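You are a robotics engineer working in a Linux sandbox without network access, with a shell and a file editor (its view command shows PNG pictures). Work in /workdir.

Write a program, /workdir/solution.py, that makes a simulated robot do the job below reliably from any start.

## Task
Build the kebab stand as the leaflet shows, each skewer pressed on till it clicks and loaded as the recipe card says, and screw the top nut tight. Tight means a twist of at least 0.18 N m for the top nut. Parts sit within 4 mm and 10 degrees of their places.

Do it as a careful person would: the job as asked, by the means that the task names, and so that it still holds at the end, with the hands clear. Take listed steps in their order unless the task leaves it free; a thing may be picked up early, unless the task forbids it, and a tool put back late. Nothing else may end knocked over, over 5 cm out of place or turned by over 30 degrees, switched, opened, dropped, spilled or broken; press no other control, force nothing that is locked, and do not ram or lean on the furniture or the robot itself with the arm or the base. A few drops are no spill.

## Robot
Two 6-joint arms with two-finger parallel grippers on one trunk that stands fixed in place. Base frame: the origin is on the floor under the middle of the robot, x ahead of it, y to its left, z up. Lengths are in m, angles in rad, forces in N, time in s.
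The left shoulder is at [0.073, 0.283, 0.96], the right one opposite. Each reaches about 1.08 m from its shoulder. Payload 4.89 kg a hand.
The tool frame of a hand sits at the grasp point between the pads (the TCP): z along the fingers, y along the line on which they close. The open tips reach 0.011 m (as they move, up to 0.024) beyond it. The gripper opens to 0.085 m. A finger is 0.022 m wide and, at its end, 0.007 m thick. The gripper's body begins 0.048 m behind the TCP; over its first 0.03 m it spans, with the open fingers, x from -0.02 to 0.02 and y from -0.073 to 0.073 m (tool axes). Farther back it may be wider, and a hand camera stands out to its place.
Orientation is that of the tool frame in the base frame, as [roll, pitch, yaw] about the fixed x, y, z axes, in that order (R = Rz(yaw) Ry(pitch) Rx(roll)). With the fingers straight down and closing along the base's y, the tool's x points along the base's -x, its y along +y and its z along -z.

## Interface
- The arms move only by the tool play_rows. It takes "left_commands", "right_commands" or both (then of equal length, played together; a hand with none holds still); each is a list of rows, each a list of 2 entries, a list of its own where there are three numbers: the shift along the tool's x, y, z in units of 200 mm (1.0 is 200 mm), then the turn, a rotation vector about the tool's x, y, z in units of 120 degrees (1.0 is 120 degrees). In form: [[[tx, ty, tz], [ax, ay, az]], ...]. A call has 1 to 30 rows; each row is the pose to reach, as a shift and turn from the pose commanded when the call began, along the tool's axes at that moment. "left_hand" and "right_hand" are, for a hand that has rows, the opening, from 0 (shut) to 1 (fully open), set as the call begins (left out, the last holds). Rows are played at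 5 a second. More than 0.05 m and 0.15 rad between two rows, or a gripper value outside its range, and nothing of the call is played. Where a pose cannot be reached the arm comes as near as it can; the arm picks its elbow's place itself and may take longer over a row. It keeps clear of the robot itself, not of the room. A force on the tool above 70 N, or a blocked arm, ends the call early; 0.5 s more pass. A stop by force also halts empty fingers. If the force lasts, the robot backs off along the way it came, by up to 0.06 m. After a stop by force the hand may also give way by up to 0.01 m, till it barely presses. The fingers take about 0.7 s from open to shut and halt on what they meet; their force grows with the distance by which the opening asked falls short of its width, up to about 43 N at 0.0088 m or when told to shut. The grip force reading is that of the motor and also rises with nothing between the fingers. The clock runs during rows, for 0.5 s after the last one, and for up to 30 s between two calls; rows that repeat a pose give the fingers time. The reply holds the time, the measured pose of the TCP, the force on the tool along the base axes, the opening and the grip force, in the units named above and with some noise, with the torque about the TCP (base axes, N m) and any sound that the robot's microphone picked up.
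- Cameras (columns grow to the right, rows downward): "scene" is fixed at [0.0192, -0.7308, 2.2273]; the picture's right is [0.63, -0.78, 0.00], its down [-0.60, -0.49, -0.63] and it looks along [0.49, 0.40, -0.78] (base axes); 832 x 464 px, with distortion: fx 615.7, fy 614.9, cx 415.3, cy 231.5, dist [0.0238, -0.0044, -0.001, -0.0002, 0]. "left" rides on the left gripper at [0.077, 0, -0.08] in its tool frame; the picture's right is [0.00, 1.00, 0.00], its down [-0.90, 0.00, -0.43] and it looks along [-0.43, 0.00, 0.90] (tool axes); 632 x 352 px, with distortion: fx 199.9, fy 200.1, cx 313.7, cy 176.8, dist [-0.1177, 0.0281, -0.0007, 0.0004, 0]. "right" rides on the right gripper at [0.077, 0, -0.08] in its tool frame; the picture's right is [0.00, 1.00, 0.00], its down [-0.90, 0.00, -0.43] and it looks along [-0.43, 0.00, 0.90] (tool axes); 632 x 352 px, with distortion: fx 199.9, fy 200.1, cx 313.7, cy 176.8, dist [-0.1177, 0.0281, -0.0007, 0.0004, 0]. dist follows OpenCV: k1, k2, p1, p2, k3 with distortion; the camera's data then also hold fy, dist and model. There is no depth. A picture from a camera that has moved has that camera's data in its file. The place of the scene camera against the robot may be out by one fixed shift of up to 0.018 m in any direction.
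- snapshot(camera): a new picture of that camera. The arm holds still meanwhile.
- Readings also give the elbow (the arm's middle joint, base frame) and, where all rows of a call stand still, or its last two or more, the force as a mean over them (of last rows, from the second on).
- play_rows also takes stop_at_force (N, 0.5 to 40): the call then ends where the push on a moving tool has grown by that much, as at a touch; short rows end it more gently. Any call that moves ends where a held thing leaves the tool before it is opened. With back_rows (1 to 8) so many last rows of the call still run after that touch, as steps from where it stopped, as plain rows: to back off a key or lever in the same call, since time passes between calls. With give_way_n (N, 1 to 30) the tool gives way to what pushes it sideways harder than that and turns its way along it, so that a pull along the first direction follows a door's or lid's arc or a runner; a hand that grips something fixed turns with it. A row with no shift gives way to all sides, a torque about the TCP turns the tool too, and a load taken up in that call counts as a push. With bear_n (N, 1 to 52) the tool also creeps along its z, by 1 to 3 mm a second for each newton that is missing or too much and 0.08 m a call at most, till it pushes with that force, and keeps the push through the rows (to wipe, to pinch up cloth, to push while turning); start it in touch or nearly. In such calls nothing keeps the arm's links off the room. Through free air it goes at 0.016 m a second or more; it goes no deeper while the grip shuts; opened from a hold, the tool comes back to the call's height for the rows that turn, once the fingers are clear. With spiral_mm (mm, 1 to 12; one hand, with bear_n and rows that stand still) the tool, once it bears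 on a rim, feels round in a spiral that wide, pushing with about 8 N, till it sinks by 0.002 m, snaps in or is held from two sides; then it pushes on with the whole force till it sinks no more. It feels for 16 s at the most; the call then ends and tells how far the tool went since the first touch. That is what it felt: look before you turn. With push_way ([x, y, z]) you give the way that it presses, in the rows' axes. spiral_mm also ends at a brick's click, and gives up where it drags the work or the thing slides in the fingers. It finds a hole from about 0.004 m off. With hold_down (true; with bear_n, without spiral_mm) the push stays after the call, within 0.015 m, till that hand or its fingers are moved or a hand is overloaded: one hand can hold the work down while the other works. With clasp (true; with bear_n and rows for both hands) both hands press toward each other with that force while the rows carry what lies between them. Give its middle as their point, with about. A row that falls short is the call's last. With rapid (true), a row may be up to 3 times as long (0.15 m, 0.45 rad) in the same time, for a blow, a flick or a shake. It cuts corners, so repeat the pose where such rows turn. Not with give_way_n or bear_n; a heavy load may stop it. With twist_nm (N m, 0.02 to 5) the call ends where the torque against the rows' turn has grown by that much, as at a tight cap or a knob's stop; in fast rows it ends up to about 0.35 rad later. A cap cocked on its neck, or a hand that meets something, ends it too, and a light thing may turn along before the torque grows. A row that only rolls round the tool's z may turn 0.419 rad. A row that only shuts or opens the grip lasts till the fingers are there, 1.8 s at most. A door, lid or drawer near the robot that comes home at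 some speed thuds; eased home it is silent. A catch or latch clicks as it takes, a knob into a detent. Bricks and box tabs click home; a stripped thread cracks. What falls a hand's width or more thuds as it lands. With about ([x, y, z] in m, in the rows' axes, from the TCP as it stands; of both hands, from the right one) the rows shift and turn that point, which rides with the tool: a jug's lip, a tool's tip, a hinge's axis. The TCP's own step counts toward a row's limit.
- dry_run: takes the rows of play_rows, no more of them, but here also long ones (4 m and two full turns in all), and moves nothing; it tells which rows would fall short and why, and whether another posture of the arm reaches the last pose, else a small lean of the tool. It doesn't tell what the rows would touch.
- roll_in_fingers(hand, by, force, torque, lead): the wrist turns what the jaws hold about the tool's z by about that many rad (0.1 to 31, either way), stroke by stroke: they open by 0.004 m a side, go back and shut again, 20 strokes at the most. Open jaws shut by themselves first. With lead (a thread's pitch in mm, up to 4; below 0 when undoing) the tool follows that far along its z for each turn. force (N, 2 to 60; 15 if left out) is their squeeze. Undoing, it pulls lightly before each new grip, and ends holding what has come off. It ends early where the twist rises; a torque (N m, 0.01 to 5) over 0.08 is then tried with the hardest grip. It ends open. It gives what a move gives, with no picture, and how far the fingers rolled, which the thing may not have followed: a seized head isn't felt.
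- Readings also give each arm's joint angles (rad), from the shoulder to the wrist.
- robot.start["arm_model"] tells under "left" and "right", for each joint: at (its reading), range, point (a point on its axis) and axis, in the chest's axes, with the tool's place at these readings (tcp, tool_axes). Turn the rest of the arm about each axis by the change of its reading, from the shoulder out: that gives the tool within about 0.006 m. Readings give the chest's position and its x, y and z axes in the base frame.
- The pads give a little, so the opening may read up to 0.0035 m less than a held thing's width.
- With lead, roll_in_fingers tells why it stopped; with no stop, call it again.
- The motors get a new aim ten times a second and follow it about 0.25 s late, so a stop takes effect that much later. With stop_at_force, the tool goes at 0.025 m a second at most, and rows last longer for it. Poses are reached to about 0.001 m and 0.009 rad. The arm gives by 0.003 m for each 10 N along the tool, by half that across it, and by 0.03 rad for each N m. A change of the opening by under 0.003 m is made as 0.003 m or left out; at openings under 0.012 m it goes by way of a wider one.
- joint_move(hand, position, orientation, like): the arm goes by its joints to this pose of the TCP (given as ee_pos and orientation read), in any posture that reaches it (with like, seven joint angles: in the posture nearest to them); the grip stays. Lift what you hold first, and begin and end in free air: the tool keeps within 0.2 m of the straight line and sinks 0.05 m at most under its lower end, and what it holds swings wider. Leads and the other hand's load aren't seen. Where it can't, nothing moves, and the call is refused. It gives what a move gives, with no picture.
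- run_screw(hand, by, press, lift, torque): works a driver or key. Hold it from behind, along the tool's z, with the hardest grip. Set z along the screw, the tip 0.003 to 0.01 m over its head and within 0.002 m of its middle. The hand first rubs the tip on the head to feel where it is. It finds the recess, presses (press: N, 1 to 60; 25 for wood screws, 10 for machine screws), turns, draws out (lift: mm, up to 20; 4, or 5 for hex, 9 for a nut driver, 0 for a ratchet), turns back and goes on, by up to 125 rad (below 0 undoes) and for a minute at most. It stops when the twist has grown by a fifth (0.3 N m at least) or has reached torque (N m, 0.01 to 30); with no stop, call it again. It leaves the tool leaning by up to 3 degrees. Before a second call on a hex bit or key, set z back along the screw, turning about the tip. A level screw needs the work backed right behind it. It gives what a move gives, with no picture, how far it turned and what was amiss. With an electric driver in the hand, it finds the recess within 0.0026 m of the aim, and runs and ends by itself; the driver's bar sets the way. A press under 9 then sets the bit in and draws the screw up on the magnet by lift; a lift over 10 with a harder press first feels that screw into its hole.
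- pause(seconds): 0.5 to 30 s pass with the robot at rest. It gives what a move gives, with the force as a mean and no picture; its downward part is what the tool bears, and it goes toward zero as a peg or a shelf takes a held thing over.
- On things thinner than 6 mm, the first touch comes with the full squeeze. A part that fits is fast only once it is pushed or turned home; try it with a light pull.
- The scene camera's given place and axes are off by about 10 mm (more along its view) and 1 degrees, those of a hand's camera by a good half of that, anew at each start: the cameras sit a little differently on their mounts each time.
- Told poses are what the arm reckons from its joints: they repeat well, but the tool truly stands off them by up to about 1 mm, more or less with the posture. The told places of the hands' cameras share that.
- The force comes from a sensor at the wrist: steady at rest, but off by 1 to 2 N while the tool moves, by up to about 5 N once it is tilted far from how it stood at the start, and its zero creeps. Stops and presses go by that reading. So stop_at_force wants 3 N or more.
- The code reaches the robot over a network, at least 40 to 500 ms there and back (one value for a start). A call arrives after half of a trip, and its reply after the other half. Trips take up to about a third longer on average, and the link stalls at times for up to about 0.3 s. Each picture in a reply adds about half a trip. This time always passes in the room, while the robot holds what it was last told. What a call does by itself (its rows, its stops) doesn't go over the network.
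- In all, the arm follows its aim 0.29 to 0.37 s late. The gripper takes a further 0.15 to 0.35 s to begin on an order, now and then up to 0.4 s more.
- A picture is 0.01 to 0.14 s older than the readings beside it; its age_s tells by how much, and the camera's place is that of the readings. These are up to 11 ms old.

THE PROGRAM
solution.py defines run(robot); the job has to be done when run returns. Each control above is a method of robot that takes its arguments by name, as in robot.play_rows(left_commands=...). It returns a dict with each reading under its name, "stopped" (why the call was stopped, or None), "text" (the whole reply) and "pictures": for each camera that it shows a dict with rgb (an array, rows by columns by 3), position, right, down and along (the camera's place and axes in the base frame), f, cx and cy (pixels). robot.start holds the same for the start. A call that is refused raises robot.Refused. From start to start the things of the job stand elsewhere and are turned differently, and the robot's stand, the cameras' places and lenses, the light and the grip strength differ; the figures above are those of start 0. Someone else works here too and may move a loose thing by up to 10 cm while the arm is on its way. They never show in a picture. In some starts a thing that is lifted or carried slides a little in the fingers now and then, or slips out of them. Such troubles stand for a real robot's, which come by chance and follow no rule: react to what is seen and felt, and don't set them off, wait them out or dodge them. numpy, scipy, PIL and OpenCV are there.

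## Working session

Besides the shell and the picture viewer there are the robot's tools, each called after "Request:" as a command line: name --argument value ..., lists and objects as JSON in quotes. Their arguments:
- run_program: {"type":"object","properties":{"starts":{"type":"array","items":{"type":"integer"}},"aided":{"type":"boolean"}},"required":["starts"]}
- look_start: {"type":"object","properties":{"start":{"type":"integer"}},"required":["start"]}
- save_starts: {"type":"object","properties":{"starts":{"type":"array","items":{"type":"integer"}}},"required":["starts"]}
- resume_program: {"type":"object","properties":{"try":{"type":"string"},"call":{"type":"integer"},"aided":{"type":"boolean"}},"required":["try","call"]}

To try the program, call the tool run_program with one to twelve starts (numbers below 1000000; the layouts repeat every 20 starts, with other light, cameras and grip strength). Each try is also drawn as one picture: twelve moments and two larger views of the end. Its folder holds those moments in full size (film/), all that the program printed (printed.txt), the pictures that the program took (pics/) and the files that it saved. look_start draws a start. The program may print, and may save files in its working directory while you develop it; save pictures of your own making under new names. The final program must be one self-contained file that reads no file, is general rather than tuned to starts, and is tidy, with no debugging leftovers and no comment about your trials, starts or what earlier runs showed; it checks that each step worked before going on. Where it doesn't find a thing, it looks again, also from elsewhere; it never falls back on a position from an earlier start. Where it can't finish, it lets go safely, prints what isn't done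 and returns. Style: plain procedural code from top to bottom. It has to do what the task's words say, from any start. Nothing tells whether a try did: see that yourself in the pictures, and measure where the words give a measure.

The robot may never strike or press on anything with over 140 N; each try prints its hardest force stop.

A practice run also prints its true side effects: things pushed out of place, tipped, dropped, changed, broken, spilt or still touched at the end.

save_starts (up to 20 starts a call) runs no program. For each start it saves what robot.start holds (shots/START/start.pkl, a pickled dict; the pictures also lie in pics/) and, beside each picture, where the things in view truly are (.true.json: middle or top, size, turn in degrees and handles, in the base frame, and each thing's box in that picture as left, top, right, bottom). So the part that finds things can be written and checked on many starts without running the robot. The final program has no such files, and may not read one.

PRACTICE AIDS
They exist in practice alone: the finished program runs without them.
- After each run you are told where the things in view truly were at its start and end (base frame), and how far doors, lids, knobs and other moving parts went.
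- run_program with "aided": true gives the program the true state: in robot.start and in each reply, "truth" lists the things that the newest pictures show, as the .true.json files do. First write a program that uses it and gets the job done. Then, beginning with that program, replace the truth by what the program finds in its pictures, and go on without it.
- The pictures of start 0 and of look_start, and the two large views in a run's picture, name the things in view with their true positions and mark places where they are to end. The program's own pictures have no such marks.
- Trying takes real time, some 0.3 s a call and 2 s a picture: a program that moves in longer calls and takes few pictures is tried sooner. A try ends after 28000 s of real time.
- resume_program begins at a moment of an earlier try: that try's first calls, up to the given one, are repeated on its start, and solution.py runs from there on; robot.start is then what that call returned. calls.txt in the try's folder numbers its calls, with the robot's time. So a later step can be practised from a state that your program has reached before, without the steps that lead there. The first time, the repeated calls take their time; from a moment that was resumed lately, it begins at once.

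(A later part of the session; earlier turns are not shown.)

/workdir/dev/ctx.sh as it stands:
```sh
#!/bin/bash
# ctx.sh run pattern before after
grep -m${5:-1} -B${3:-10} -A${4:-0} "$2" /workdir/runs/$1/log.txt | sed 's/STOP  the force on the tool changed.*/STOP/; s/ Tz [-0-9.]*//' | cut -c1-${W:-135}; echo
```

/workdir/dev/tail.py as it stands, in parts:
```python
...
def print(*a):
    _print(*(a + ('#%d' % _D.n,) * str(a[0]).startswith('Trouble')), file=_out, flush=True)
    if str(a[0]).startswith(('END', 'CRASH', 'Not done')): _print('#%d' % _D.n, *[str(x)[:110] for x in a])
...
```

Request:
run_program --starts '[6,1022,1054,1055,1056,1057,1058,1059,1060,1061,1062,1063]' --aided true

```text
start 6: the program ran to its end; ended at 1226 s after 583 calls; force stops 0; side effects: none; picture: runs/054_start6/film.png
truly, at the start (base frame, m): kebab stand middle [0.74, -0.1, 0.826], turned -90.0 degrees; corn wheel middle [0.725, 0.102, 0.761], turned 170.0 degrees; onion round middle [0.902, -0.156, 0.748], turned 106.0 degrees; courgette round middle [0.792, 0.085, 0.757], turned 107.0 degrees; tomato chunk middle [0.594, -0.024, 0.751], turned -88.0 degrees; courgette round middle [0.92, -0.015, 0.749], turned -60.0 degrees; tomato chunk middle [0.879, 0.355, 0.751], turned -52.0 degrees; corn wheel middle [0.627, 0.093, 0.758], turned 38.0 degrees; onion round middle [0.893, 0.242, 0.756], turned 91.0 degrees; onion round middle [0.742, 0.22, 0.756], turned -3.0 degrees; courgette round middle [0.914, 0.156, 0.757], turned -39.0 degrees; tomato chunk middle [0.73, 0.43, 0.751], turned 142.0 degrees; corn wheel middle [0.557, 0.367, 0.753], turned 87.0 degrees; three-armed holder middle [0.695, -0.502, 0.749], turned 93.0 degrees; butter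 cup middle [0.858, -0.31, 0.751], turned -71.0 degrees; upright skewer middle [0.652, -0.271, 0.811], turned -100.0 degrees
truly, at the end (base frame, m): kebab stand middle [0.739, -0.101, 0.826], turned -91.0 degrees; corn wheel middle [0.713, -0.116, 0.822], turned 171.0 degrees; onion round middle [0.713, -0.117, 0.844], turned 103.0 degrees; courgette round middle [0.793, -0.072, 0.795], turned 106.0 degrees; tomato chunk middle [0.714, -0.026, 0.841], turned -91.0 degrees; courgette round middle [0.714, -0.025, 0.821], turned -71.0 degrees; tomato chunk middle [0.791, -0.071, 0.815], turned -56.0 degrees; corn wheel middle [0.793, -0.072, 0.839], turned 35.0 degrees; onion round middle [0.793, -0.073, 0.777], turned 91.0 degrees; onion round middle [0.714, -0.025, 0.803], turned -1.0 degrees; courgette round middle [0.714, -0.115, 0.778], turned -38.0 degrees; tomato chunk middle [0.713, -0.117, 0.798], turned 143.0 degrees; corn wheel middle [0.715, -0.026, 0.781], turned 89.0 degrees; three-armed holder middle [0.734, -0.083, 0.869], turned 149.0 degrees; butter cup middle [0.74, -0.072, 0.889], turned -73.0 degrees; upright skewer middle [0.713, -0.116, 0.816], turned -100.0 degrees
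#582 END real 2035 ALL IN PLACE

start 1022: the program ran to its end; ended at 1705 s after 719 calls; force stops 0; side effects: none; picture: runs/054_start1022/film.png
truly, at the start (base frame, m): kebab stand middle [0.84, -0.1, 0.826], turned -90.0 degrees; corn wheel middle [0.693, 0.105, 0.759], turned -54.0 degrees; onion round middle [0.875, 0.067, 0.756], turned 4.0 degrees; courgette round middle [0.696, 0.204, 0.754], turned 94.0 degrees; tomato chunk middle [0.995, -0.167, 0.751], turned -85.0 degrees; courgette round middle [1.009, 0.269, 0.757], turned -76.0 degrees; tomato chunk middle [0.991, -0.106, 0.751], turned 170.0 degrees; corn wheel middle [0.703, -0.008, 0.753], turned 171.0 degrees; onion round middle [0.779, 0.145, 0.756], turned -167.0 degrees; onion round middle [0.996, 0.174, 0.756], turned 142.0 degrees; courgette round middle [0.86, 0.409, 0.749], turned 163.0 degrees; tomato chunk middle [0.897, 0.284, 0.759], turned -13.0 degrees; corn wheel middle [0.728, 0.327, 0.761], turned 60.0 degrees; three-armed holder middle [0.915, -0.38, 0.749], turned 66.0 degrees; butter cup middle [0.825, -0.583, 0.751], turned 87.0 degrees; upright skewer middle [0.698, -0.289, 0.811], turned -80.0 degrees
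truly, at the end (base frame, m): kebab stand middle [0.84, -0.1, 0.826], turned -91.0 degrees; corn wheel middle [0.894, -0.072, 0.839], turned -6.0 degrees; onion round middle [0.892, -0.071, 0.777], turned -1.0 degrees; courgette round middle [0.893, -0.073, 0.795], turned 100.0 degrees; tomato chunk middle [0.893, -0.073, 0.815], turned -105.0 degrees; courgette round middle [0.815, -0.025, 0.821], turned -97.0 degrees; tomato chunk middle [0.815, -0.026, 0.841], turned 31.0 degrees; corn wheel middle [0.814, -0.116, 0.822], turned 172.0 degrees; onion round middle [0.815, -0.025, 0.803], turned -174.0 degrees; onion round middle [0.814, -0.116, 0.844], turned 141.0 degrees; courgette round middle [0.814, -0.116, 0.778], turned 166.0 degrees; tomato chunk middle [0.814, -0.115, 0.798], turned -25.0 degrees; corn wheel middle [0.816, -0.025, 0.781], turned 62.0 degrees; three-armed holder middle [0.835, -0.06, 0.869], turned 29.0 degrees; butter cup middle [0.841, -0.072, 0.889], turned 83.0 degrees; upright skewer middle [0.814, -0.116, 0.816], turned -81.0 degrees
#718 END real 2498 ALL IN PLACE

start 1054: the program ran to its end; ended at 1402 s after 595 calls; force stops 0; side effects: none; picture: runs/054_start1054/film.png
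truly, at the start (base frame, m): kebab stand middle [0.74, 0.0, 0.826], turned -90.0 degrees; corn wheel middle [0.768, 0.538, 0.753], turned -94.0 degrees; onion round middle [0.603, 0.224, 0.756], turned -103.0 degrees; courgette round middle [0.684, 0.19, 0.757], turned -135.0 degrees; tomato chunk middle [0.652, 0.306, 0.759], turned -138.0 degrees; courgette round middle [0.91, 0.226, 0.754], turned -146.0 degrees; tomato chunk middle [0.602, 0.095, 0.751], turned -50.0 degrees; corn wheel middle [0.604, -0.042, 0.753], turned -94.0 degrees; onion round middle [0.896, 0.083, 0.748], turned 116.0 degrees; onion round middle [0.82, 0.43, 0.756], turned 94.0 degrees; courgette round middle [0.822, 0.354, 0.757], turned -154.0 degrees; tomato chunk middle [0.917, 0.453, 0.751], turned -81.0 degrees; corn wheel middle [0.585, 0.424, 0.76], turned -21.0 degrees; three-armed holder middle [0.755, -0.202, 0.749], turned -178.0 degrees; butter cup middle [0.867, -0.205, 0.751], turned -91.0 degrees; upright skewer middle [0.613, -0.194, 0.811], turned -89.0 degrees
truly, at the end (base frame, m): kebab stand middle [0.739, 0.001, 0.826], turned -92.0 degrees; corn wheel middle [0.715, 0.077, 0.781], turned -94.0 degrees; onion round middle [0.716, 0.075, 0.803], turned -105.0 degrees; courgette round middle [0.793, 0.028, 0.795], turned -137.0 degrees; tomato chunk middle [0.792, 0.029, 0.815], turned -140.0 degrees; courgette round middle [0.715, 0.077, 0.821], turned -147.0 degrees; tomato chunk middle [0.717, 0.076, 0.841], turned -46.0 degrees; corn wheel middle [0.712, -0.015, 0.822], turned -99.0 degrees; onion round middle [0.711, -0.014, 0.844], turned 114.0 degrees; onion round middle [0.793, 0.028, 0.777], turned 89.0 degrees; courgette round middle [0.713,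 -0.014, 0.778], turned -155.0 degrees; tomato chunk middle [0.713, -0.014, 0.798], turned -62.0 degrees; corn wheel middle [0.792, 0.027, 0.839], turned -24.0 degrees; three-armed holder middle [0.733, 0.019, 0.869], turned 148.0 degrees; butter cup middle [0.74, 0.03, 0.889], turned -93.0 degrees; upright skewer middle [0.712, -0.014, 0.816], turned -93.0 degrees
#594 END real 2140 ALL IN PLACE

start 1055: the program ran to its end; ended at 1439 s after 704 calls; force stops 0; side effects: none; picture: runs/054_start1055/film.png
truly, at the start (base frame, m): kebab stand middle [0.891, -0.166, 0.826], turned 171.0 degrees; corn wheel middle [0.705, 0.331, 0.753], turned 130.0 degrees; onion round middle [0.81, -0.009, 0.748], turned -54.0 degrees; courgette round middle [0.949, 0.06, 0.757], turned -48.0 degrees; tomato chunk middle [0.878, 0.349, 0.751], turned 91.0 degrees; courgette round middle [0.89, -0.013, 0.749], turned 97.0 degrees; tomato chunk middle [0.685, 0.251, 0.757], turned 15.0 degrees; corn wheel middle [0.705, -0.078, 0.753], turned -41.0 degrees; onion round middle [0.715, 0.016, 0.753], turned -50.0 degrees; onion round middle [0.793, 0.34, 0.748], turned 76.0 degrees; courgette round middle [1.041, 0.265, 0.749], turned -96.0 degrees; tomato chunk middle [1.055, 0.342, 0.751], turned 151.0 degrees; corn wheel middle [0.868, 0.279, 0.761], turned 85.0 degrees; three-armed holder middle [0.864, -0.397, 0.749], turned 116.0 degrees; butter cup middle [0.836, -0.52, 0.751], turned 46.0 degrees; upright skewer middle [0.714, -0.308, 0.811], turned -95.0 degrees
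truly, at the end (base frame, m): kebab stand middle [0.891, -0.161, 0.826], turned 158.0 degrees; corn wheel middle [0.886, -0.13, 0.822], turned 119.0 degrees; onion round middle [0.898, -0.22, 0.777], turned -66.0 degrees; courgette round middle [0.9, -0.22, 0.795], turned 0.0 degrees; tomato chunk middle [0.887, -0.13, 0.798], turned 76.0 degrees; courgette round middle [0.886, -0.132, 0.778], turned 88.0 degrees; tomato chunk middle [0.897, -0.22, 0.815], turned -1.0 degrees; corn wheel middle [0.969, -0.164, 0.781], turned -57.0 degrees; onion round middle [0.887, -0.131, 0.844], turned -69.0 degrees; onion round middle [0.97, -0.163, 0.803], turned 63.0 degrees; courgette round middle [0.969, -0.164, 0.821], turned -110.0 degrees; tomato chunk middle [0.969, -0.165, 0.841], turned 118.0 degrees; corn wheel middle [0.897, -0.22, 0.839], turned 72.0 degrees; three-armed holder middle [0.91, -0.162, 0.869], turned 38.0 degrees; butter cup middle [0.918, -0.172, 0.889], turned 33.0 degrees; upright skewer middle [0.886, -0.131, 0.816], turned -109.0 degrees
#703 END real 2231 ALL IN PLACE

start 1056: the program ran to its end; ended at 1997 s after 857 calls; force stops 0; side effects: none; picture: runs/054_start1056/film.png
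truly, at the start (base frame, m): kebab stand middle [0.84, 0.0, 0.826], turned -90.0 degrees; corn wheel middle [0.705, 0.185, 0.761], turned -168.0 degrees; onion round middle [0.952, 0.221, 0.756], turned -178.0 degrees; courgette round middle [0.973, -0.079, 0.749], turned -82.0 degrees; tomato chunk middle [0.986, 0.15, 0.751], turned 57.0 degrees; courgette round middle [0.853, 0.489, 0.749], turned 85.0 degrees; tomato chunk middle [0.856, 0.279, 0.759], turned -17.0 degrees; corn wheel middle [0.757, 0.379, 0.761], turned -54.0 degrees; onion round middle [1.04, 0.482, 0.748], turned 85.0 degrees; onion round middle [0.853, 0.365, 0.756], turned 26.0 degrees; courgette round middle [0.728, 0.51, 0.749], turned -64.0 degrees; tomato chunk middle [0.963, 0.373, 0.759], turned 25.0 degrees; corn wheel middle [0.699, 0.043, 0.753], turned -82.0 degrees; three-armed holder middle [0.897, -0.205, 0.749], turned 112.0 degrees; butter cup middle [0.841, -0.43, 0.751], turned 36.0 degrees; upright skewer middle [0.699, -0.168, 0.811], turned -80.0 degrees
truly, at the end (base frame, m): kebab stand middle [0.842, 0.0, 0.826], turned -90.0 degrees; corn wheel middle [0.894, 0.029, 0.839], turned 176.0 degrees; onion round middle [0.816, 0.076, 0.803], turned -179.0 degrees; courgette round middle [0.815, 0.075, 0.821], turned -106.0 degrees; tomato chunk middle [0.815, 0.076, 0.841], turned 37.0 degrees; courgette round middle [0.894, 0.03, 0.795], turned 83.0 degrees; tomato chunk middle [0.894, 0.029, 0.815], turned -12.0 degrees; corn wheel middle [0.816, 0.075, 0.781], turned -52.0 degrees; onion round middle [0.815, -0.016, 0.844], turned 86.0 degrees; onion round middle [0.894, 0.031, 0.777], turned 29.0 degrees; courgette round middle [0.816, -0.015, 0.778], turned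 -58.0 degrees; tomato chunk middle [0.817, -0.016, 0.798], turned 24.0 degrees; corn wheel middle [0.816, -0.016, 0.822], turned -62.0 degrees; three-armed holder middle [0.836, 0.019, 0.869], turned 150.0 degrees; butter cup middle [0.842, 0.029, 0.889], turned 36.0 degrees; upright skewer middle [0.816, 0.075, 0.816], turned -80.0 degrees
#856 END real 2961 ALL IN PLACE

start 1057: the program ran to its end; ended at 1540 s after 682 calls; force stops 0; side effects: none; picture: runs/054_start1057/film.png
truly, at the start (base frame, m): kebab stand middle [0.86, -0.049, 0.826], turned -87.0 degrees; corn wheel middle [0.713, 0.044, 0.753], turned 94.0 degrees; onion round middle [0.792, 0.118, 0.753], turned -90.0 degrees; courgette round middle [0.85, 0.424, 0.749], turned 29.0 degrees; tomato chunk middle [1.002, 0.191, 0.756], turned 86.0 degrees; courgette round middle [0.997, 0.056, 0.749], turned 168.0 degrees; tomato chunk middle [0.955, 0.328, 0.759], turned -92.0 degrees; corn wheel middle [0.722, 0.307, 0.761], turned 21.0 degrees; onion round middle [0.8, 0.342, 0.756], turned 89.0 degrees; onion round middle [0.892, 0.259, 0.756], turned -31.0 degrees; courgette round middle [0.685, 0.173, 0.756], turned 85.0 degrees; tomato chunk middle [0.978, 0.42, 0.751], turned 60.0 degrees; corn wheel middle [0.758, 0.455, 0.753], turned 118.0 degrees; three-armed holder middle [0.906, -0.274, 0.749], turned -88.0 degrees; butter cup middle [0.908, -0.476, 0.751], turned 68.0 degrees; upright skewer middle [0.743, -0.227, 0.811], turned -96.0 degrees
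truly, at the end (base frame, m): kebab stand middle [0.861, -0.049, 0.826], turned -86.0 degrees; corn wheel middle [0.837, -0.066, 0.822], turned 96.0 degrees; onion round middle [0.837, -0.067, 0.844], turned -89.0 degrees; courgette round middle [0.838, -0.066, 0.778], turned 36.0 degrees; tomato chunk middle [0.83, 0.022, 0.841], turned 91.0 degrees; courgette round middle [0.828, 0.024, 0.821], turned 152.0 degrees; tomato chunk middle [0.838, -0.066, 0.798], turned -91.0 degrees; corn wheel middle [0.91, -0.015, 0.839], turned 25.0 degrees; onion round middle [0.911, -0.015, 0.777], turned 98.0 degrees; onion round middle [0.829, 0.024, 0.803], turned -28.0 degrees; courgette round middle [0.91, -0.015, 0.795], turned 87.0 degrees; tomato chunk middle [0.91, -0.014, 0.815], turned 43.0 degrees; corn wheel middle [0.829, 0.025, 0.781], turned 112.0 degrees; three-armed holder middle [0.871, -0.018, 0.869], turned -86.0 degrees; butter cup middle [0.858, -0.02, 0.889], turned 70.0 degrees; upright skewer middle [0.836, -0.066, 0.816], turned -96.0 degrees
#681 END real 2368 ALL IN PLACE

start 1058: the program ran to its end; ended at 1417 s after 665 calls; force stops 0; side effects: none; picture: runs/054_start1058/film.png
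truly, at the start (base frame, m): kebab stand middle [0.84, -0.15, 0.826], turned -90.0 degrees; corn wheel middle [0.988, -0.046, 0.753], turned -152.0 degrees; onion round middle [0.696, -0.075, 0.748], turned 165.0 degrees; courgette round middle [1.013, -0.177, 0.749], turned 110.0 degrees; tomato chunk middle [0.908, 0.071, 0.759], turned 137.0 degrees; courgette round middle [1.02, 0.296, 0.749], turned 9.0 degrees; tomato chunk middle [1.019, 0.044, 0.751], turned -6.0 degrees; corn wheel middle [0.728, 0.162, 0.761], turned -43.0 degrees; onion round middle [0.711, 0.36, 0.748], turned 102.0 degrees; onion round middle [0.794, 0.333, 0.748], turned -126.0 degrees; courgette round middle [0.887, 0.344, 0.749], turned -16.0 degrees; tomato chunk middle [0.839, 0.086, 0.759], turned 138.0 degrees; corn wheel middle [0.685, 0.25, 0.76], turned 20.0 degrees; three-armed holder middle [0.951, -0.382, 0.749], turned -114.0 degrees; butter cup middle [0.832, -0.437, 0.751], turned -28.0 degrees; upright skewer middle [0.701, -0.346, 0.811], turned -94.0 degrees
truly, at the end (base frame, m): kebab stand middle [0.839, -0.15, 0.826], turned -90.0 degrees; corn wheel middle [0.891, -0.121, 0.839], turned -152.0 degrees; onion round middle [0.891, -0.12, 0.777], turned 168.0 degrees; courgette round middle [0.813, -0.166, 0.778], turned 110.0 degrees; tomato chunk middle [0.891, -0.12, 0.815], turned 137.0 degrees; courgette round middle [0.815, -0.075, 0.821], turned -33.0 degrees; tomato chunk middle [0.815, -0.076, 0.841], turned -36.0 degrees; corn wheel middle [0.813, -0.075, 0.781], turned -47.0 degrees; onion round middle [0.814, -0.076, 0.803], turned 101.0 degrees; onion round middle [0.814, -0.166, 0.844], turned -146.0 degrees; courgette round middle [0.891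, -0.12, 0.795], turned -12.0 degrees; tomato chunk middle [0.812, -0.166, 0.798], turned 147.0 degrees; corn wheel middle [0.814, -0.165, 0.822], turned 17.0 degrees; three-armed holder middle [0.853, -0.12, 0.869], turned -91.0 degrees; butter cup middle [0.839, -0.121, 0.889], turned -28.0 degrees; upright skewer middle [0.813, -0.165, 0.816], turned -94.0 degrees
#664 END real 2157 ALL IN PLACE

start 1059: the program ran to its end; ended at 1528 s after 638 calls; force stops 0; side effects: none; picture: runs/054_start1059/film.png
truly, at the start (base frame, m): kebab stand middle [0.809, -0.016, 0.826], turned -88.0 degrees; corn wheel middle [0.721, 0.18, 0.761], turned -64.0 degrees; onion round middle [0.668, -0.005, 0.748], turned 167.0 degrees; courgette round middle [0.637, 0.368, 0.757], turned -44.0 degrees; tomato chunk middle [0.966, 0.189, 0.751], turned 22.0 degrees; courgette round middle [0.855, 0.264, 0.757], turned -137.0 degrees; tomato chunk middle [0.96, 0.027, 0.751], turned 86.0 degrees; corn wheel middle [0.661, 0.276, 0.761], turned -73.0 degrees; onion round middle [0.738, 0.371, 0.756], turned -1.0 degrees; onion round middle [0.816, 0.337, 0.756], turned 27.0 degrees; courgette round middle [0.943, 0.443, 0.749], turned 88.0 degrees; tomato chunk middle [0.934, 0.274, 0.759], turned 86.0 degrees; corn wheel middle [0.769, 0.493, 0.753], turned -41.0 degrees; three-armed holder middle [0.831, -0.251, 0.749], turned -156.0 degrees; butter cup middle [0.857, -0.434, 0.751], turned 101.0 degrees; upright skewer middle [0.678, -0.209, 0.811], turned -72.0 degrees
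truly, at the end (base frame, m): kebab stand middle [0.809, -0.015, 0.826], turned -89.0 degrees; corn wheel middle [0.861, 0.015, 0.839], turned -64.0 degrees; onion round middle [0.784, -0.031, 0.844], turned 167.0 degrees; courgette round middle [0.782, 0.059, 0.821], turned -46.0 degrees; tomato chunk middle [0.782, 0.058, 0.841], turned -20.0 degrees; courgette round middle [0.86, 0.016, 0.795], turned -138.0 degrees; tomato chunk middle [0.862, 0.015, 0.815], turned 62.0 degrees; corn wheel middle [0.784, -0.032, 0.822], turned -76.0 degrees; onion round middle [0.859, 0.015, 0.777], turned -2.0 degrees; onion round middle [0.781, 0.059, 0.803], turned 25.0 degrees; courgette round middle [0.782, -0.031, 0.778], turned 87.0 degrees; tomato chunk middle [0.783, -0.031, 0.798], turned 82.0 degrees; corn wheel middle [0.783, 0.059, 0.781], turned -45.0 degrees; three-armed holder middle [0.822, 0.014, 0.869], turned -89.0 degrees; butter cup middle [0.809, 0.015, 0.889], turned 104.0 degrees; upright skewer middle [0.783, -0.031, 0.816], turned -73.0 degrees
#637 END real 2366 ALL IN PLACE

start 1060: the program ran to its end; ended at 1494 s after 674 calls; force stops 0; side effects: none; picture: runs/054_start1060/film.png
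truly, at the start (base frame, m): kebab stand middle [0.847, -0.027, 0.826], turned -91.0 degrees; corn wheel middle [0.694, 0.452, 0.753], turned 173.0 degrees; onion round middle [0.675, 0.08, 0.748], turned -133.0 degrees; courgette round middle [0.725, 0.339, 0.755], turned 138.0 degrees; tomato chunk middle [0.993, 0.124, 0.759], turned -79.0 degrees; courgette round middle [1.038, -0.06, 0.749], turned -23.0 degrees; tomato chunk middle [0.8, 0.451, 0.751], turned 34.0 degrees; corn wheel middle [0.724, 0.234, 0.76], turned 81.0 degrees; onion round middle [0.903, 0.184, 0.756], turned 77.0 degrees; onion round middle [0.847, 0.339, 0.756], turned 48.0 degrees; courgette round middle [0.984, 0.366, 0.757], turned 34.0 degrees; tomato chunk middle [1.013, 0.242, 0.759], turned 85.0 degrees; corn wheel middle [0.803, 0.182, 0.761], turned 148.0 degrees; three-armed holder middle [0.914, -0.288, 0.749], turned 106.0 degrees; butter cup middle [0.943, -0.452, 0.751], turned 15.0 degrees; upright skewer middle [0.723, -0.228, 0.811], turned -90.0 degrees
truly, at the end (base frame, m): kebab stand middle [0.848, -0.027, 0.826], turned -93.0 degrees; corn wheel middle [0.826, 0.048, 0.781], turned 178.0 degrees; onion round middle [0.821, -0.042, 0.844], turned -136.0 degrees; courgette round middle [0.826, 0.048, 0.821], turned 54.0 degrees; tomato chunk middle [0.826, 0.048, 0.841], turned -102.0 degrees; courgette round middle [0.821, -0.042, 0.778], turned -13.0 degrees; tomato chunk middle [0.821, -0.043, 0.798], turned 34.0 degrees; corn wheel middle [0.9, -0.001, 0.839], turned 77.0 degrees; onion round middle [0.825, 0.049, 0.803], turned 75.0 degrees; onion round middle [0.901, -0.001, 0.777], turned 43.0 degrees; courgette round middle [0.902, -0.001, 0.795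], turned 31.0 degrees; tomato chunk middle [0.901, -0.002, 0.815], turned 88.0 degrees; corn wheel middle [0.821, -0.041, 0.822], turned 147.0 degrees; three-armed holder middle [0.842, -0.01, 0.869], turned 147.0 degrees; butter cup middle [0.849, 0.002, 0.889], turned 13.0 degrees; upright skewer middle [0.821, -0.042, 0.816], turned -92.0 degrees
#673 END real 2364 ALL IN PLACE

start 1061: the program ran to its end; ended at 1453 s after 696 calls; force stops 0; side effects: none; picture: runs/054_start1061/film.png
truly, at the start (base frame, m): kebab stand middle [0.755, -0.115, 0.826], turned -172.0 degrees; corn wheel middle [0.747, 0.297, 0.761], turned -99.0 degrees; onion round middle [0.623, 0.232, 0.753], turned -8.0 degrees; courgette round middle [0.889, 0.092, 0.757], turned -70.0 degrees; tomato chunk middle [0.936, 0.002, 0.751], turned 157.0 degrees; courgette round middle [0.843, 0.028, 0.749], turned 2.0 degrees; tomato chunk middle [0.824, 0.168, 0.759], turned -46.0 degrees; corn wheel middle [0.702, 0.046, 0.753], turned 116.0 degrees; onion round middle [0.699, 0.182, 0.756], turned -74.0 degrees; onion round middle [0.812, 0.442, 0.748], turned 171.0 degrees; courgette round middle [0.89, 0.402, 0.749], turned 162.0 degrees; tomato chunk middle [0.817, 0.25, 0.759], turned -14.0 degrees; corn wheel middle [0.693, 0.423, 0.753], turned 75.0 degrees; three-armed holder middle [0.871, -0.362, 0.749], turned -10.0 degrees; butter cup middle [0.721, -0.58, 0.751], turned -60.0 degrees; upright skewer middle [0.707, -0.293, 0.811], turned -107.0 degrees
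truly, at the end (base frame, m): kebab stand middle [0.755, -0.115, 0.826], turned -173.0 degrees; corn wheel middle [0.791, -0.163, 0.839], turned -101.0 degrees; onion round middle [0.735, -0.091, 0.844], turned -81.0 degrees; courgette round middle [0.826, -0.081, 0.821], turned -67.0 degrees; tomato chunk middle [0.826, -0.081, 0.841], turned 126.0 degrees; courgette round middle [0.79, -0.163, 0.795], turned -1.0 degrees; tomato chunk middle [0.789, -0.164, 0.815], turned -46.0 degrees; corn wheel middle [0.825, -0.08, 0.781], turned 85.0 degrees; onion round middle [0.791, -0.163, 0.777], turned -75.0 degrees; onion round middle [0.826, -0.08, 0.803], turned 172.0 degrees; courgette round middle [0.735, -0.091, 0.778], turned 163.0 degrees; tomato chunk middle [0.735, -0.09, 0.798], turned -4.0 degrees; corn wheel middle [0.735, -0.091, 0.822], turned 76.0 degrees; three-armed holder middle [0.794, -0.104, 0.869], turned -53.0 degrees; butter cup middle [0.783, -0.111, 0.889], turned -61.0 degrees; upright skewer middle [0.736, -0.091, 0.816], turned -106.0 degrees
#695 END real 2208 ALL IN PLACE

start 1062: the program ran to its end; ended at 1626 s after 706 calls; force stops 0; side effects: none; picture: runs/054_start1062/film.png
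truly, at the start (base frame, m): kebab stand middle [0.84, -0.1, 0.826], turned -90.0 degrees; corn wheel middle [0.693, 0.105, 0.759], turned -54.0 degrees; onion round middle [0.875, 0.066, 0.756], turned 4.0 degrees; courgette round middle [0.696, 0.203, 0.754], turned 94.0 degrees; tomato chunk middle [0.995, -0.168, 0.751], turned -85.0 degrees; courgette round middle [1.009, 0.269, 0.757], turned -76.0 degrees; tomato chunk middle [0.99, -0.107, 0.751], turned 170.0 degrees; corn wheel middle [0.703, -0.008, 0.753], turned 171.0 degrees; onion round middle [0.779, 0.145, 0.756], turned -167.0 degrees; onion round middle [0.996, 0.174, 0.756], turned 142.0 degrees; courgette round middle [0.86, 0.408, 0.749], turned 163.0 degrees; tomato chunk middle [0.897, 0.283, 0.759], turned -13.0 degrees; corn wheel middle [0.728, 0.327, 0.761], turned 60.0 degrees; three-armed holder middle [0.914, -0.38, 0.749], turned 66.0 degrees; butter cup middle [0.824, -0.583, 0.751], turned 87.0 degrees; upright skewer middle [0.698, -0.289, 0.811], turned -80.0 degrees
truly, at the end (base frame, m): kebab stand middle [0.839, -0.102, 0.826], turned -91.0 degrees; corn wheel middle [0.892, -0.074, 0.839], turned 0.0 degrees; onion round middle [0.816, -0.027, 0.803], turned 1.0 degrees; courgette round middle [0.891, -0.074, 0.795], turned 99.0 degrees; tomato chunk middle [0.893, -0.073, 0.815], turned -103.0 degrees; courgette round middle [0.815, -0.026, 0.821], turned -106.0 degrees; tomato chunk middle [0.816, -0.027, 0.841], turned 30.0 degrees; corn wheel middle [0.813, -0.118, 0.822], turned 171.0 degrees; onion round middle [0.891, -0.072, 0.777], turned -172.0 degrees; onion round middle [0.813, -0.117, 0.844], turned 141.0 degrees; courgette round middle [0.813, -0.116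, 0.778], turned 166.0 degrees; tomato chunk middle [0.814, -0.116, 0.798], turned -13.0 degrees; corn wheel middle [0.815, -0.026, 0.781], turned 61.0 degrees; three-armed holder middle [0.834, -0.061, 0.869], turned 29.0 degrees; butter cup middle [0.84, -0.072, 0.889], turned 86.0 degrees; upright skewer middle [0.813, -0.117, 0.816], turned -82.0 degrees
#705 END real 2465 ALL IN PLACE

start 1063: the program ran to its end; ended at 1597 s after 687 calls; force stops 0; side effects: none; picture: runs/054_start1063/film.png
truly, at the start (base frame, m): kebab stand middle [0.726, -0.204, 0.826], turned -90.0 degrees; corn wheel middle [0.616, 0.305, 0.753], turned -110.0 degrees; onion round middle [0.573, -0.258, 0.748], turned -6.0 degrees; courgette round middle [0.586, 0.02, 0.756], turned 78.0 degrees; tomato chunk middle [0.868, -0.096, 0.751], turned 24.0 degrees; courgette round middle [0.986, 0.268, 0.749], turned 162.0 degrees; tomato chunk middle [0.638, 0.2, 0.759], turned 31.0 degrees; corn wheel middle [0.755, 0.205, 0.761], turned -24.0 degrees; onion round middle [0.773, 0.088, 0.756], turned -83.0 degrees; onion round middle [0.842, -0.008, 0.756], turned -4.0 degrees; courgette round middle [0.879, 0.196, 0.757], turned -164.0 degrees; tomato chunk middle [0.838, 0.307, 0.751], turned -161.0 degrees; corn wheel middle [0.597, 0.125, 0.761], turned 49.0 degrees; three-armed holder middle [0.754, -0.413, 0.749], turned 84.0 degrees; butter cup middle [0.87, -0.626, 0.751], turned -136.0 degrees; upright skewer middle [0.651, -0.409, 0.811], turned -88.0 degrees
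truly, at the end (base frame, m): kebab stand middle [0.725, -0.204, 0.826], turned -90.0 degrees; corn wheel middle [0.699, -0.219, 0.822], turned -113.0 degrees; onion round middle [0.778, -0.176, 0.777], turned -5.0 degrees; courgette round middle [0.7, -0.129, 0.821], turned 78.0 degrees; tomato chunk middle [0.698, -0.219, 0.798], turned 24.0 degrees; courgette round middle [0.778, -0.174, 0.795], turned 161.0 degrees; tomato chunk middle [0.778, -0.174, 0.815], turned 31.0 degrees; corn wheel middle [0.778, -0.176, 0.839], turned 76.0 degrees; onion round middle [0.7, -0.128, 0.803], turned -83.0 degrees; onion round middle [0.699, -0.219, 0.844], turned -9.0 degrees; courgette round middle [0.698, -0.219, 0.778], turned -162.0 degrees; tomato chunk middle [0.699, -0.129, 0.841], turned 163.0 degrees; corn wheel middle [0.7, -0.128, 0.781], turned 45.0 degrees; three-armed holder middle [0.719, -0.186, 0.869], turned 149.0 degrees; butter cup middle [0.725, -0.175, 0.889], turned -137.0 degrees; upright skewer middle [0.699, -0.219, 0.816], turned -89.0 degrees
#686 END real 2341 ALL IN PLACE
```

```bash
cd /workdir; for d in runs/054_*; do echo "== $d: tomato closings $(grep -oE 'hand=0.4(59|55|52|48)' $d/log.txt | cut -c8- | tr '\n' ' ')"; grep "^Trouble" $d/log.txt | cut -c10-80; done; grep "measure stand" runs/054_start1055/log.txt | cut -c1-100 | tail -8; awk '/SCREW_TIGHT/{f=1} f' runs/054_start1055/log.txt | grep -E "twist|bear" | cut -c1-150 | tail -12
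```

```text
== runs/054_start1022: tomato closings 459 459 459 455 
the fingers have not got the onion. #161
the holder slipped out of the right hand. #529
== runs/054_start1054: tomato closings 459 459 459 
== runs/054_start1055: tomato closings 459 459 455 459 459 459 
== runs/054_start1056: tomato closings 459 459 459 455 459 
the tomato slipped out of the left hand. #296
the corn slipped out of the left hand. #385
a onion is missing. #474
== runs/054_start1057: tomato closings 459 459 459 459 
the tomato is no longer where it was. #256
== runs/054_start1058: tomato closings 459 459 459 459 455 
== runs/054_start1059: tomato closings 459 455 459 455 459 459 
== runs/054_start1060: tomato closings 459 459 459 
the corn is no longer where it was. #158
== runs/054_start1061: tomato closings 459 459 459 455 
the skewer does not stand on its peg. #102
== runs/054_start1062: tomato closings 459 459 455 452 459 455 
the tomato is no longer where it was. #262
== runs/054_start1063: tomato closings 459 459 455 459 459 
the corn is no longer where it was. #336
the tomato slipped out of the left hand. #416
== runs/054_start6: tomato closings 459 459 459 455 
  #386 measure stand q0.98 moved [ 0.5 -0.3  0. ] -0.1 err [-0.5  0.2 -0. ] yaw -0.4 tilt 0
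  #411 measure stand q1.00 moved [-0.4  0.9  0. ] 0.0 err [-0.9  1.1 -0. ] yaw -0.4 tilt 0
  #469 measure stand q0.97 moved [-0.2 -0.8  0. ] 0.0 err [-1.1  0.3 -0. ] yaw -0.4 tilt 0
  #506 measure stand q0.99 moved [ 0.3 -0.1  0. ] 0.0 err [-0.8  0.3 -0. ] yaw -0.4 tilt 0
  #542 measure stand q1.00 moved [-0.   0.4  0. ] 0.0 err [-0.8  0.6 -0. ] yaw -0.3 tilt 0
  #560 measure stand q1.00 moved [ 0.2 -0.2  0. ] 0.0 err [-0.7  0.5 -0. ] yaw -0.3 tilt 0
  #579 measure stand q1.00 moved [-0.4  0.1  0. ] -0.1 err [-1.   0.6 -0. ] yaw -0.4 tilt 0
  #597 measure stand q1.00 moved [ 0.2 -0.   0. ] 0.0 err [-0.8  0.6 -0. ] yaw -0.3 tilt 0
  #649 t1279 r twist=0.1 [ 0.9169 -0.1677  0.9363] F [2.3, -3.3, 0.9] Tz 0.04 w 0.0333 37.1  
  #654 t1295 r twist=0.1 [ 0.9162 -0.1661  0.9361] F [-2.3, -1.7, 1.2] Tz 0.0 w 0.0336 36.9  
  #659 t1311 r twist=0.1 [ 0.917  -0.1667  0.9361] F [1.1, -3.7, 0.2] Tz 0.02 w 0.0336 36.9  
  #664 t1325 r twist=0.1 [ 0.916  -0.1668  0.9355] F [3.6, -1.6, 0.2] Tz 0.03 w 0.0333 36.7  
  #669 t1340 r twist=0.1 [ 0.9161 -0.1685  0.9357] F [-0.1, -5.1, 0.7] Tz 0.01 w 0.0339 36.3  
  #674 t1356 r twist=0.1 [ 0.9154 -0.1674  0.9349] F [-1.5, -3.3, 1.5] Tz 0.01 w 0.0336 36.9  
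  #679 t1373 r twist=0.1 [ 0.916  -0.1676  0.9352] F [3.2, -2.9, 0.9] Tz 0.0 w 0.0333 36.6  
  #684 t1389 r twist=0.1 [ 0.9166 -0.1682  0.9349] F [1.3, -6.1, 2.9] Tz 0.01 w 0.0339 37.1  
  #689 t1405 r twist=0.1 [ 0.9158 -0.1688  0.9341] F [0.3, -4.7, 1.4] Tz 0.0 w 0.0336 36.6  
  #694 t1417 r twist=0.1 [ 0.9151 -0.1708  0.9342] F [-0.3, -2.1, 1.1] Tz -0.13 w 0.0336 37.0 STOP  the torque grew by the amount asked;  
  #699 t1426 r bear=12 push= [ 0.9172 -0.1728  0.9347] F [-4.5, 0.8, 11.7] Tz 0.03 w 0.0336 36.5  
  #700 t1431 r twist=0.28 bear=12 push= [ 0.9169 -0.1728  0.9348] F [-0.1, -0.6, 2.2] Tz -0.18 w 0.0336 37.0 STOP  the torque grew by the amount asked
```

```bash
cd /workdir && awk '/FIT_NUT/{f=1} f' runs/054_start1055/log.txt | cut -c1-125 | sed 's/  */ /g' | grep -v "hand=0.0 " | head -64
```

```text
#584 real 1382 FIT_NUT ()
#584 real 1382 TAKE nut [ 1.002 -0.482 0.74 ] right tilt 10 yaw 4 -> 10 stand rel 0.900 cost 1.2
 #587 t1109 r hand=0.553 [ 0.9992 -0.4817 0.8269] F [-0.1, -1.0, 0.3] Tz 0.02 w 0.0477 0.0 
 #588 measure nut q0.96 moved [0.5 0.1 0. ] 2.0 no truth
 #590 t1114 r stop=4 [ 1. -0.4824 0.7733] F [0.2, -0.6, 0.8] Tz 0.0 w 0.0477 0.0 
 #592 t1118 r [ 1. -0.4824 0.7734] F [0.4, -0.5, 0.7] Tz 0.0 w 0.0336 36.8 
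 #593 measure nut q0.92 moved [0.6 0.9 0. ] -1.0 no truth
 #597 held nut in bring_over_rod: no truth
 #597 measure stand q1.00 moved [ 0.2 -0. 0. ] 0.0 err [-0.8 0.6 -0. ] yaw -0.3 tilt 0
 #601 t1133 r stop=4 [ 0.9165 -0.1708 0.939 ] F [-0.1, -1.0, 1.9] Tz 0.03 w 0.0336 36.9 STOP the force on the tool changed
 #603 t1136 r [ 0.9165 -0.1708 0.939 ] F [-0.1, -0.9, 1.2] Tz 0.03 w 0.0336 36.9 
#603 real 1428 SCREW_TIGHT 
 #604 t1140 r twist=0.1 [ 0.9176 -0.1675 0.939 ] F [-0.8, -4.1, 0.0] Tz 0.01 w 0.0336 36.6 
 #605 t1141 r hand=0.553 [ 0.9164 -0.1672 0.9389] F [0.7, -1.2, 1.1] Tz -0.02 w 0.0467 0.1 
 #608 t1149 r [ 0.9176 -0.1725 0.9394] F [-1.4, 0.1, 1.1] Tz -0.05 w 0.0336 37.0 
 #609 t1155 r twist=0.1 [ 0.9171 -0.1681 0.9389] F [-0.3, -4.2, 1.0] Tz 0.01 w 0.0336 36.8 
 #610 t1156 r hand=0.553 [ 0.9167 -0.167 0.9391] F [0.6, -0.9, 1.5] Tz -0.01 w 0.0467 0.2 
 #613 t1165 r [ 0.9172 -0.1724 0.939 ] F [-2.4, -0.5, 1.6] Tz 0.0 w 0.0339 36.6 
 #614 t1170 r twist=0.1 [ 0.9165 -0.1674 0.9387] F [-2.2, -3.1, 0.9] Tz 0.0 w 0.0339 36.9 
 #615 t1172 r hand=0.553 [ 0.9171 -0.1664 0.9385] F [0.9, -1.0, 0.8] Tz -0.01 w 0.0474 0.1 
 #618 t1179 r [ 0.9167 -0.172 0.9389] F [-2.6, 0.0, 1.7] Tz -0.01 w 0.0333 37.1 
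 #619 t1186 r twist=0.1 [ 0.9172 -0.1673 0.9386] F [-1.1, -2.8, 1.6] Tz -0.02 w 0.0333 37.4 
 #620 t1188 r hand=0.553 [ 0.9164 -0.1665 0.9382] F [0.8, -0.5, 0.8] Tz -0.03 w 0.0467 0.1 
 #623 t1195 r [ 0.9169 -0.1725 0.938 ] F [1.6, -0.5, 2.0] Tz -0.02 w 0.0336 36.6 
 #624 t1202 r twist=0.1 [ 0.9168 -0.1665 0.938 ] F [-1.9, -2.0, 1.0] Tz 0.0 w 0.0336 36.7 
 #625 t1204 r hand=0.553 [ 0.9167 -0.1669 0.9375] F [0.7, -0.8, 1.0] Tz -0.02 w 0.0474 0.0 
 #628 t1211 r [ 0.917 -0.1719 0.9381] F [-2.0, 0.3, 1.9] Tz 0.0 w 0.0336 37.2 
 #629 t1217 r twist=0.1 [ 0.9169 -0.1672 0.9378] F [3.1, -3.4, 0.6] Tz -0.01 w 0.0336 36.9 
 #630 t1219 r hand=0.553 [ 0.916 -0.1669 0.9381] F [0.8, -1.4, 0.7] Tz -0.03 w 0.0474 0.1 
 #633 t1227 r [ 0.9168 -0.1722 0.9378] F [-1.9, 1.2, 1.6] Tz -0.02 w 0.0333 36.7 
 #634 t1233 r twist=0.1 [ 0.9168 -0.1681 0.9374] F [3.6, -3.2, 0.9] Tz -0.01 w 0.0333 36.3 
 #635 t1234 r hand=0.553 [ 0.9163 -0.1668 0.9375] F [1.0, -0.6, 0.7] Tz -0.04 w 0.0467 0.1 
 #638 t1241 r [ 0.9171 -0.1721 0.9377] F [-3.1, -0.6, 1.5] Tz -0.02 w 0.0336 37.5 
 #639 t1248 r twist=0.1 [ 0.9169 -0.168 0.9373] F [2.3, -3.5, 0.7] Tz 0.0 w 0.0336 37.4 
 #640 t1250 r hand=0.553 [ 0.9166 -0.1668 0.9374] F [0.8, -0.9, 0.5] Tz -0.03 w 0.0474 0.1 
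 #643 t1258 r [ 0.9169 -0.1719 0.9373] F [-1.3, 1.7, 1.3] Tz -0.02 w 0.0336 37.3 
 #644 t1265 r twist=0.1 [ 0.9171 -0.1677 0.9371] F [2.5, -3.2, 0.8] Tz 0.0 w 0.0336 36.5 
 #645 t1266 r hand=0.553 [ 0.9163 -0.1667 0.937 ] F [0.7, -0.2, 0.5] Tz -0.05 w 0.0474 0.0 
 #648 t1274 r [ 0.9166 -0.1725 0.9366] F [-0.7, -1.4, 1.3] Tz 0.01 w 0.0333 36.5 
 #649 t1279 r twist=0.1 [ 0.9169 -0.1677 0.9363] F [2.3, -3.3, 0.9] Tz 0.04 w 0.0333 37.1 
 #650 t1281 r hand=0.553 [ 0.9163 -0.1665 0.9364] F [0.6, -1.0, 1.2] Tz -0.03 w 0.0467 0.0 
 #653 t1289 r [ 0.9167 -0.1725 0.9365] F [0.5, -2.1, 1.3] Tz -0.01 w 0.0336 37.1 
 #654 t1295 r twist=0.1 [ 0.9162 -0.1661 0.9361] F [-2.3, -1.7, 1.2] Tz 0.0 w 0.0336 36.9 
 #655 t1296 r hand=0.553 [ 0.9163 -0.1659 0.9361] F [0.8, -0.9, 1.0] Tz -0.02 w 0.0474 0.2 
 #658 t1304 r [ 0.9166 -0.1716 0.9364] F [-1.7, 0.5, 1.6] Tz 0.0 w 0.0336 36.7 
 #659 t1311 r twist=0.1 [ 0.917 -0.1667 0.9361] F [1.1, -3.7, 0.2] Tz 0.02 w 0.0336 36.9 
 #660 t1312 r hand=0.553 [ 0.916 -0.1663 0.9358] F [0.6, -0.7, 1.0] Tz -0.02 w 0.0474 0.1 
 #663 t1320 r [ 0.9163 -0.1725 0.9361] F [-0.6, -0.2, 2.5] Tz 0.02 w 0.0333 37.0 
 #664 t1325 r twist=0.1 [ 0.916 -0.1668 0.9355] F [3.6, -1.6, 0.2] Tz 0.03 w 0.0333 36.7 
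 #665 t1327 r hand=0.553 [ 0.9161 -0.1669 0.9355] F [0.9, -0.9, 0.7] Tz -0.04 w 0.0467 0.0 
 #668 t1335 r [ 0.9168 -0.1721 0.9362] F [-0.2, -1.7, 0.6] Tz -0.01 w 0.0339 36.5 
 #669 t1340 r twist=0.1 [ 0.9161 -0.1685 0.9357] F [-0.1, -5.1, 0.7] Tz 0.01 w 0.0339 36.3 
 #670 t1342 r hand=0.553 [ 0.9161 -0.1687 0.9357] F [0.2, -1.0, 0.6] Tz -0.01 w 0.0474 0.0 
 #673 t1350 r [ 0.9165 -0.1718 0.9353] F [-0.5, -1.1, 1.3] Tz 0.0 w 0.0336 36.8 
 #674 t1356 r twist=0.1 [ 0.9154 -0.1674 0.9349] F [-1.5, -3.3, 1.5] Tz 0.01 w 0.0336 36.9 
 #675 t1358 r hand=0.553 [ 0.9158 -0.1666 0.935 ] F [0.8, -0.5, 0.7] Tz -0.03 w 0.0474 0.1 
 #678 t1366 r [ 0.9162 -0.1719 0.9354] F [-3.9, -0.6, 0.9] Tz -0.02 w 0.0333 36.4 
 #679 t1373 r twist=0.1 [ 0.916 -0.1676 0.9352] F [3.2, -2.9, 0.9] Tz 0.0 w 0.0333 36.6 
 #680 t1374 r hand=0.553 [ 0.9155 -0.1665 0.9353] F [0.6, -0.8, 0.7] Tz -0.02 w 0.0467 0.1 
 #683 t1382 r [ 0.9161 -0.172 0.9353] F [0.2, -1.3, 0.7] Tz -0.03 w 0.0339 36.8 
 #684 t1389 r twist=0.1 [ 0.9166 -0.1682 0.9349] F [1.3, -6.1, 2.9] Tz 0.01 w 0.0339 37.1 
 #685 t1391 r hand=0.553 [ 0.9165 -0.1683 0.9348] F [0.7, -1.2, 0.8] Tz -0.02 w 0.0474 0.1 
 #688 t1400 r [ 0.9163 -0.1717 0.9347] F [-1.1, 0.4, 2.0] Tz 0.03 w 0.0336 37.0 
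 #689 t1405 r twist=0.1 [ 0.9158 -0.1688 0.9341] F [0.3, -4.7, 1.4] Tz 0.0 w 0.0336 36.6 
```

```bash
cd /workdir && ls runs/054_start1055 | grep -v "\.pk" ; head -c 600 runs/054_start1055/printed.txt; for d in runs/0{38,39,40,52,54}_*; do python3 - $d <<'E'
import sys,re,numpy as np
L=open(sys.argv[1]+'/log.txt').read()
if 'SCREW_TIGHT' in L:
    t=re.findall(r'TAKE nut.*(tilt -?\d+)',L)[-1]; L=L[L.rindex('SCREW_TIGHT'):]
    F=np.array([np.subtract(eval(a),eval(b))[:2] for a,b in re.findall(r'twist=0.1 .*? F (\[.*?\]).*\n.*hand=0.553.*? F (\[.*?\])',L)])
    print(sys.argv[1][5:].replace('start',''),t,'n',len(F),'F %.1f'%np.linalg.norm(F,axis=1).mean(),end=' | ')
E
done
```

```text
calls.txt
film
film.png
log.txt
pics
printed.txt
solution.py
#703 END real 2231 ALL IN PLACE
040_1040 tilt 5 n 18 F 3.3 | 040_1041 tilt 0 n 18 F 2.9 | 040_1042 tilt 0 n 18 F 1.7 | 040_1043 tilt 0 n 18 F 3.4 | 040_1044 tilt 0 n 18 F 2.7 | 040_1046 tilt 0 n 18 F 1.8 | 040_1047 tilt 0 n 18 F 3.2 | 040_1048 tilt 0 n 18 F 0.5 | 040_1049 tilt 0 n 18 F 1.9 | 040_1050 tilt 0 n 18 F 0.9 | 040_1051 tilt 0 n 19 F 2.4 | 052_0 tilt 5 n 19 F 1.5 | 052_1004 tilt 0 n 18 F 3.5 | 052_1015 tilt 10 n 19 F 2.8 | 052_1017 tilt 5 n 19 F 2.5 | 052_1022 tilt 0 n 18 F 2.3 | 052_1027 tilt 0 n 18 F 2.4 | 052_1041 tilt 0 n 18 F 1.2 | 052_1045 tilt 5 n 18 F 3.3 | 052_1052 tilt 0 n 18 F 2.0 | 052_1053 tilt 0 n 18 F 2.5 | 054_1022 tilt 0 n 18 F 1.5 | 054_1054 tilt 0 n 18 F 3.1 | 054_1055 tilt 10 n 19 F 3.3 | 054_1056 tilt 5 n 36 F 3.0 | 054_1057 tilt 5 n 19 F 3.4 | 054_1058 tilt 0 n 18 F 2.3 | 054_1059 tilt 0 n 18 F 2.6 | 054_1060 tilt 5 n 19 F 1.2 | 054_1061 tilt 0 n 18 F 0.6 | 054_1062 tilt 0 n 18 F 2.8 | 054_1063 tilt 0 n 18 F 2.3 | 054_6 tilt 0 n 18 F 1.8 | 
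```

```bash
cd /workdir && ls runs/054_start1055/pics | tail -3; ls runs/054_start1055/film | tail -3; ls -d runs/*start{15,1015,1035,1055} 2>/dev/null | tr '\n' ' '; dev/ctx.sh 054_start1061 "^Trouble" 9 0 | cut -c1-140; dev/ctx.sh 054_start1056 "^Trouble: the tomato" 7 0 | cut -c1-140; dev/ctx.sh 054_start1063 "^Trouble: the tomato" 12 0 | cut -c1-140
```

```text
652_right.png
763_scene.json
763_scene.png
09_1059s.png
10_1304s.png
11_1439s.png
runs/012_start15 runs/013_start15 runs/014_start15 runs/020_start15 runs/026_start15 runs/035_start1015 runs/036_start1015 runs/037_start1015 runs/038_start1015 runs/052_start1015 runs/054_start1055   #86 t185 r  [ 0.6932 -0.3421  0.8568] F [-0.4, 0.5, 0.8] w 0.0047 37.2  
  #87 measure skewer q0.97 moved [-0.1  0.   0. ] 0.0 err [ 0.1 -1.1 -0. ] tilt 0
  #89 held skewer in take: err [ 0.1 -0.9  0.4] tilt 0
  #94 held skewer in bring_over_rod: err [ 0.3 -0.8 -0.5] tilt 0
  #94 measure stand q1.00 moved [ 0.4 -0.6  0. ] -0.3 err [ 0.2 -1.6  0. ] yaw -0.5 tilt 0
  #96 t204 r stop=4 [ 0.7913 -0.1641  0.8628] F [-0.1, 0.2, 0.6] w 0.0047 37.2 STOP
  #97 t205 r hand=0.224 [ 0.7913 -0.164   0.8628] F [-0.2, 0.3, 0.5] w 0.0187 0.0  
  #99 t208 r hand=0.0 [ 0.7914 -0.1638  0.9189] F [-0.1, 0.3, 0.0] w 0.0 32.0  
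  #102 t214 r stop=4 [ 0.789  -0.1659  0.9011] F [-0.3, 0.2, 1.6] w 0.0 32.5 STOP
Trouble: the skewer does not stand on its peg. #102

  #289 t655 l  [0.8527 0.2792 0.7753] F [0.3, 0.5, 0.3] w 0.0396 0.4  
  #290 t656 l  [0.8527 0.2792 0.7753] F [0.5, 0.2, 0.1] w 0.0396 0.3  
  #291 t657 l  [0.8527 0.2792 0.7753] F [0.3, 0.1, 0.1] w 0.0396 0.8  
  #292 t658 l  [0.8527 0.2792 0.7753] F [0.5, 0.4, 0.1] w 0.0396 0.1  
  #293 t660 l  [0.8527 0.2792 0.7753] F [0.3, 0.3, 0.4] w 0.0396 0.2  
  #294 measure tomato q0.86 moved [0.4 0.2 0. ] 0.0 err [0.6 0.2 0. ] tilt 0
  #296 held tomato in carries: err [ 0.9  0.2 55.3] tilt 0
Trouble: the tomato slipped out of the left hand. #296

  #402 t888 l hand=0.635 [0.8355 0.3069 0.821 ] F [0.3, 0.6, 0.1] w 0.0544 0.0  
  #403 measure tomato q1.00 moved [ 0.3 -0.3  0. ] 0.0 err [-0.7 -0.7  0. ] tilt 0
  #405 t894 l stop=4 [0.8376 0.3061 0.7656] F [0.0, 0.6, 0.0] w 0.0544 0.1  
  #406 t895 l hand=0.459 [0.8376 0.306  0.7656] F [0.2, 0.5, -0.3] w 0.0396 0.2  
  #407 t896 l  [0.8376 0.306  0.7656] F [0.4, 0.6, 0.1] w 0.0396 0.2  
  #408 t897 l  [0.8376 0.306  0.7656] F [0.3, 0.5, 0.2] w 0.0396 0.1  
  #409 t898 l  [0.8376 0.306  0.7656] F [0.3, 0.6, 0.0] w 0.0396 0.7  
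  #410 t900 l  [0.8376 0.306  0.7656] F [0.3, 0.6, 0.4] w 0.0396 0.1  
  #411 t901 l  [0.8376 0.306  0.7656] F [0.3, 0.8, 0.5] w 0.0396 0.6  
  #412 measure tomato q0.98 moved [-0.2  0.2  0. ] 0.0 err [-0.9  0.5  0. ] tilt 0
  #414 held tomato in carries: err [-0.   0.4  1.4] tilt 0
  #416 held tomato in carries: err [-80.7  84.7  94.2] tilt 0
Trouble: the tomato slipped out of the left hand. #416
```

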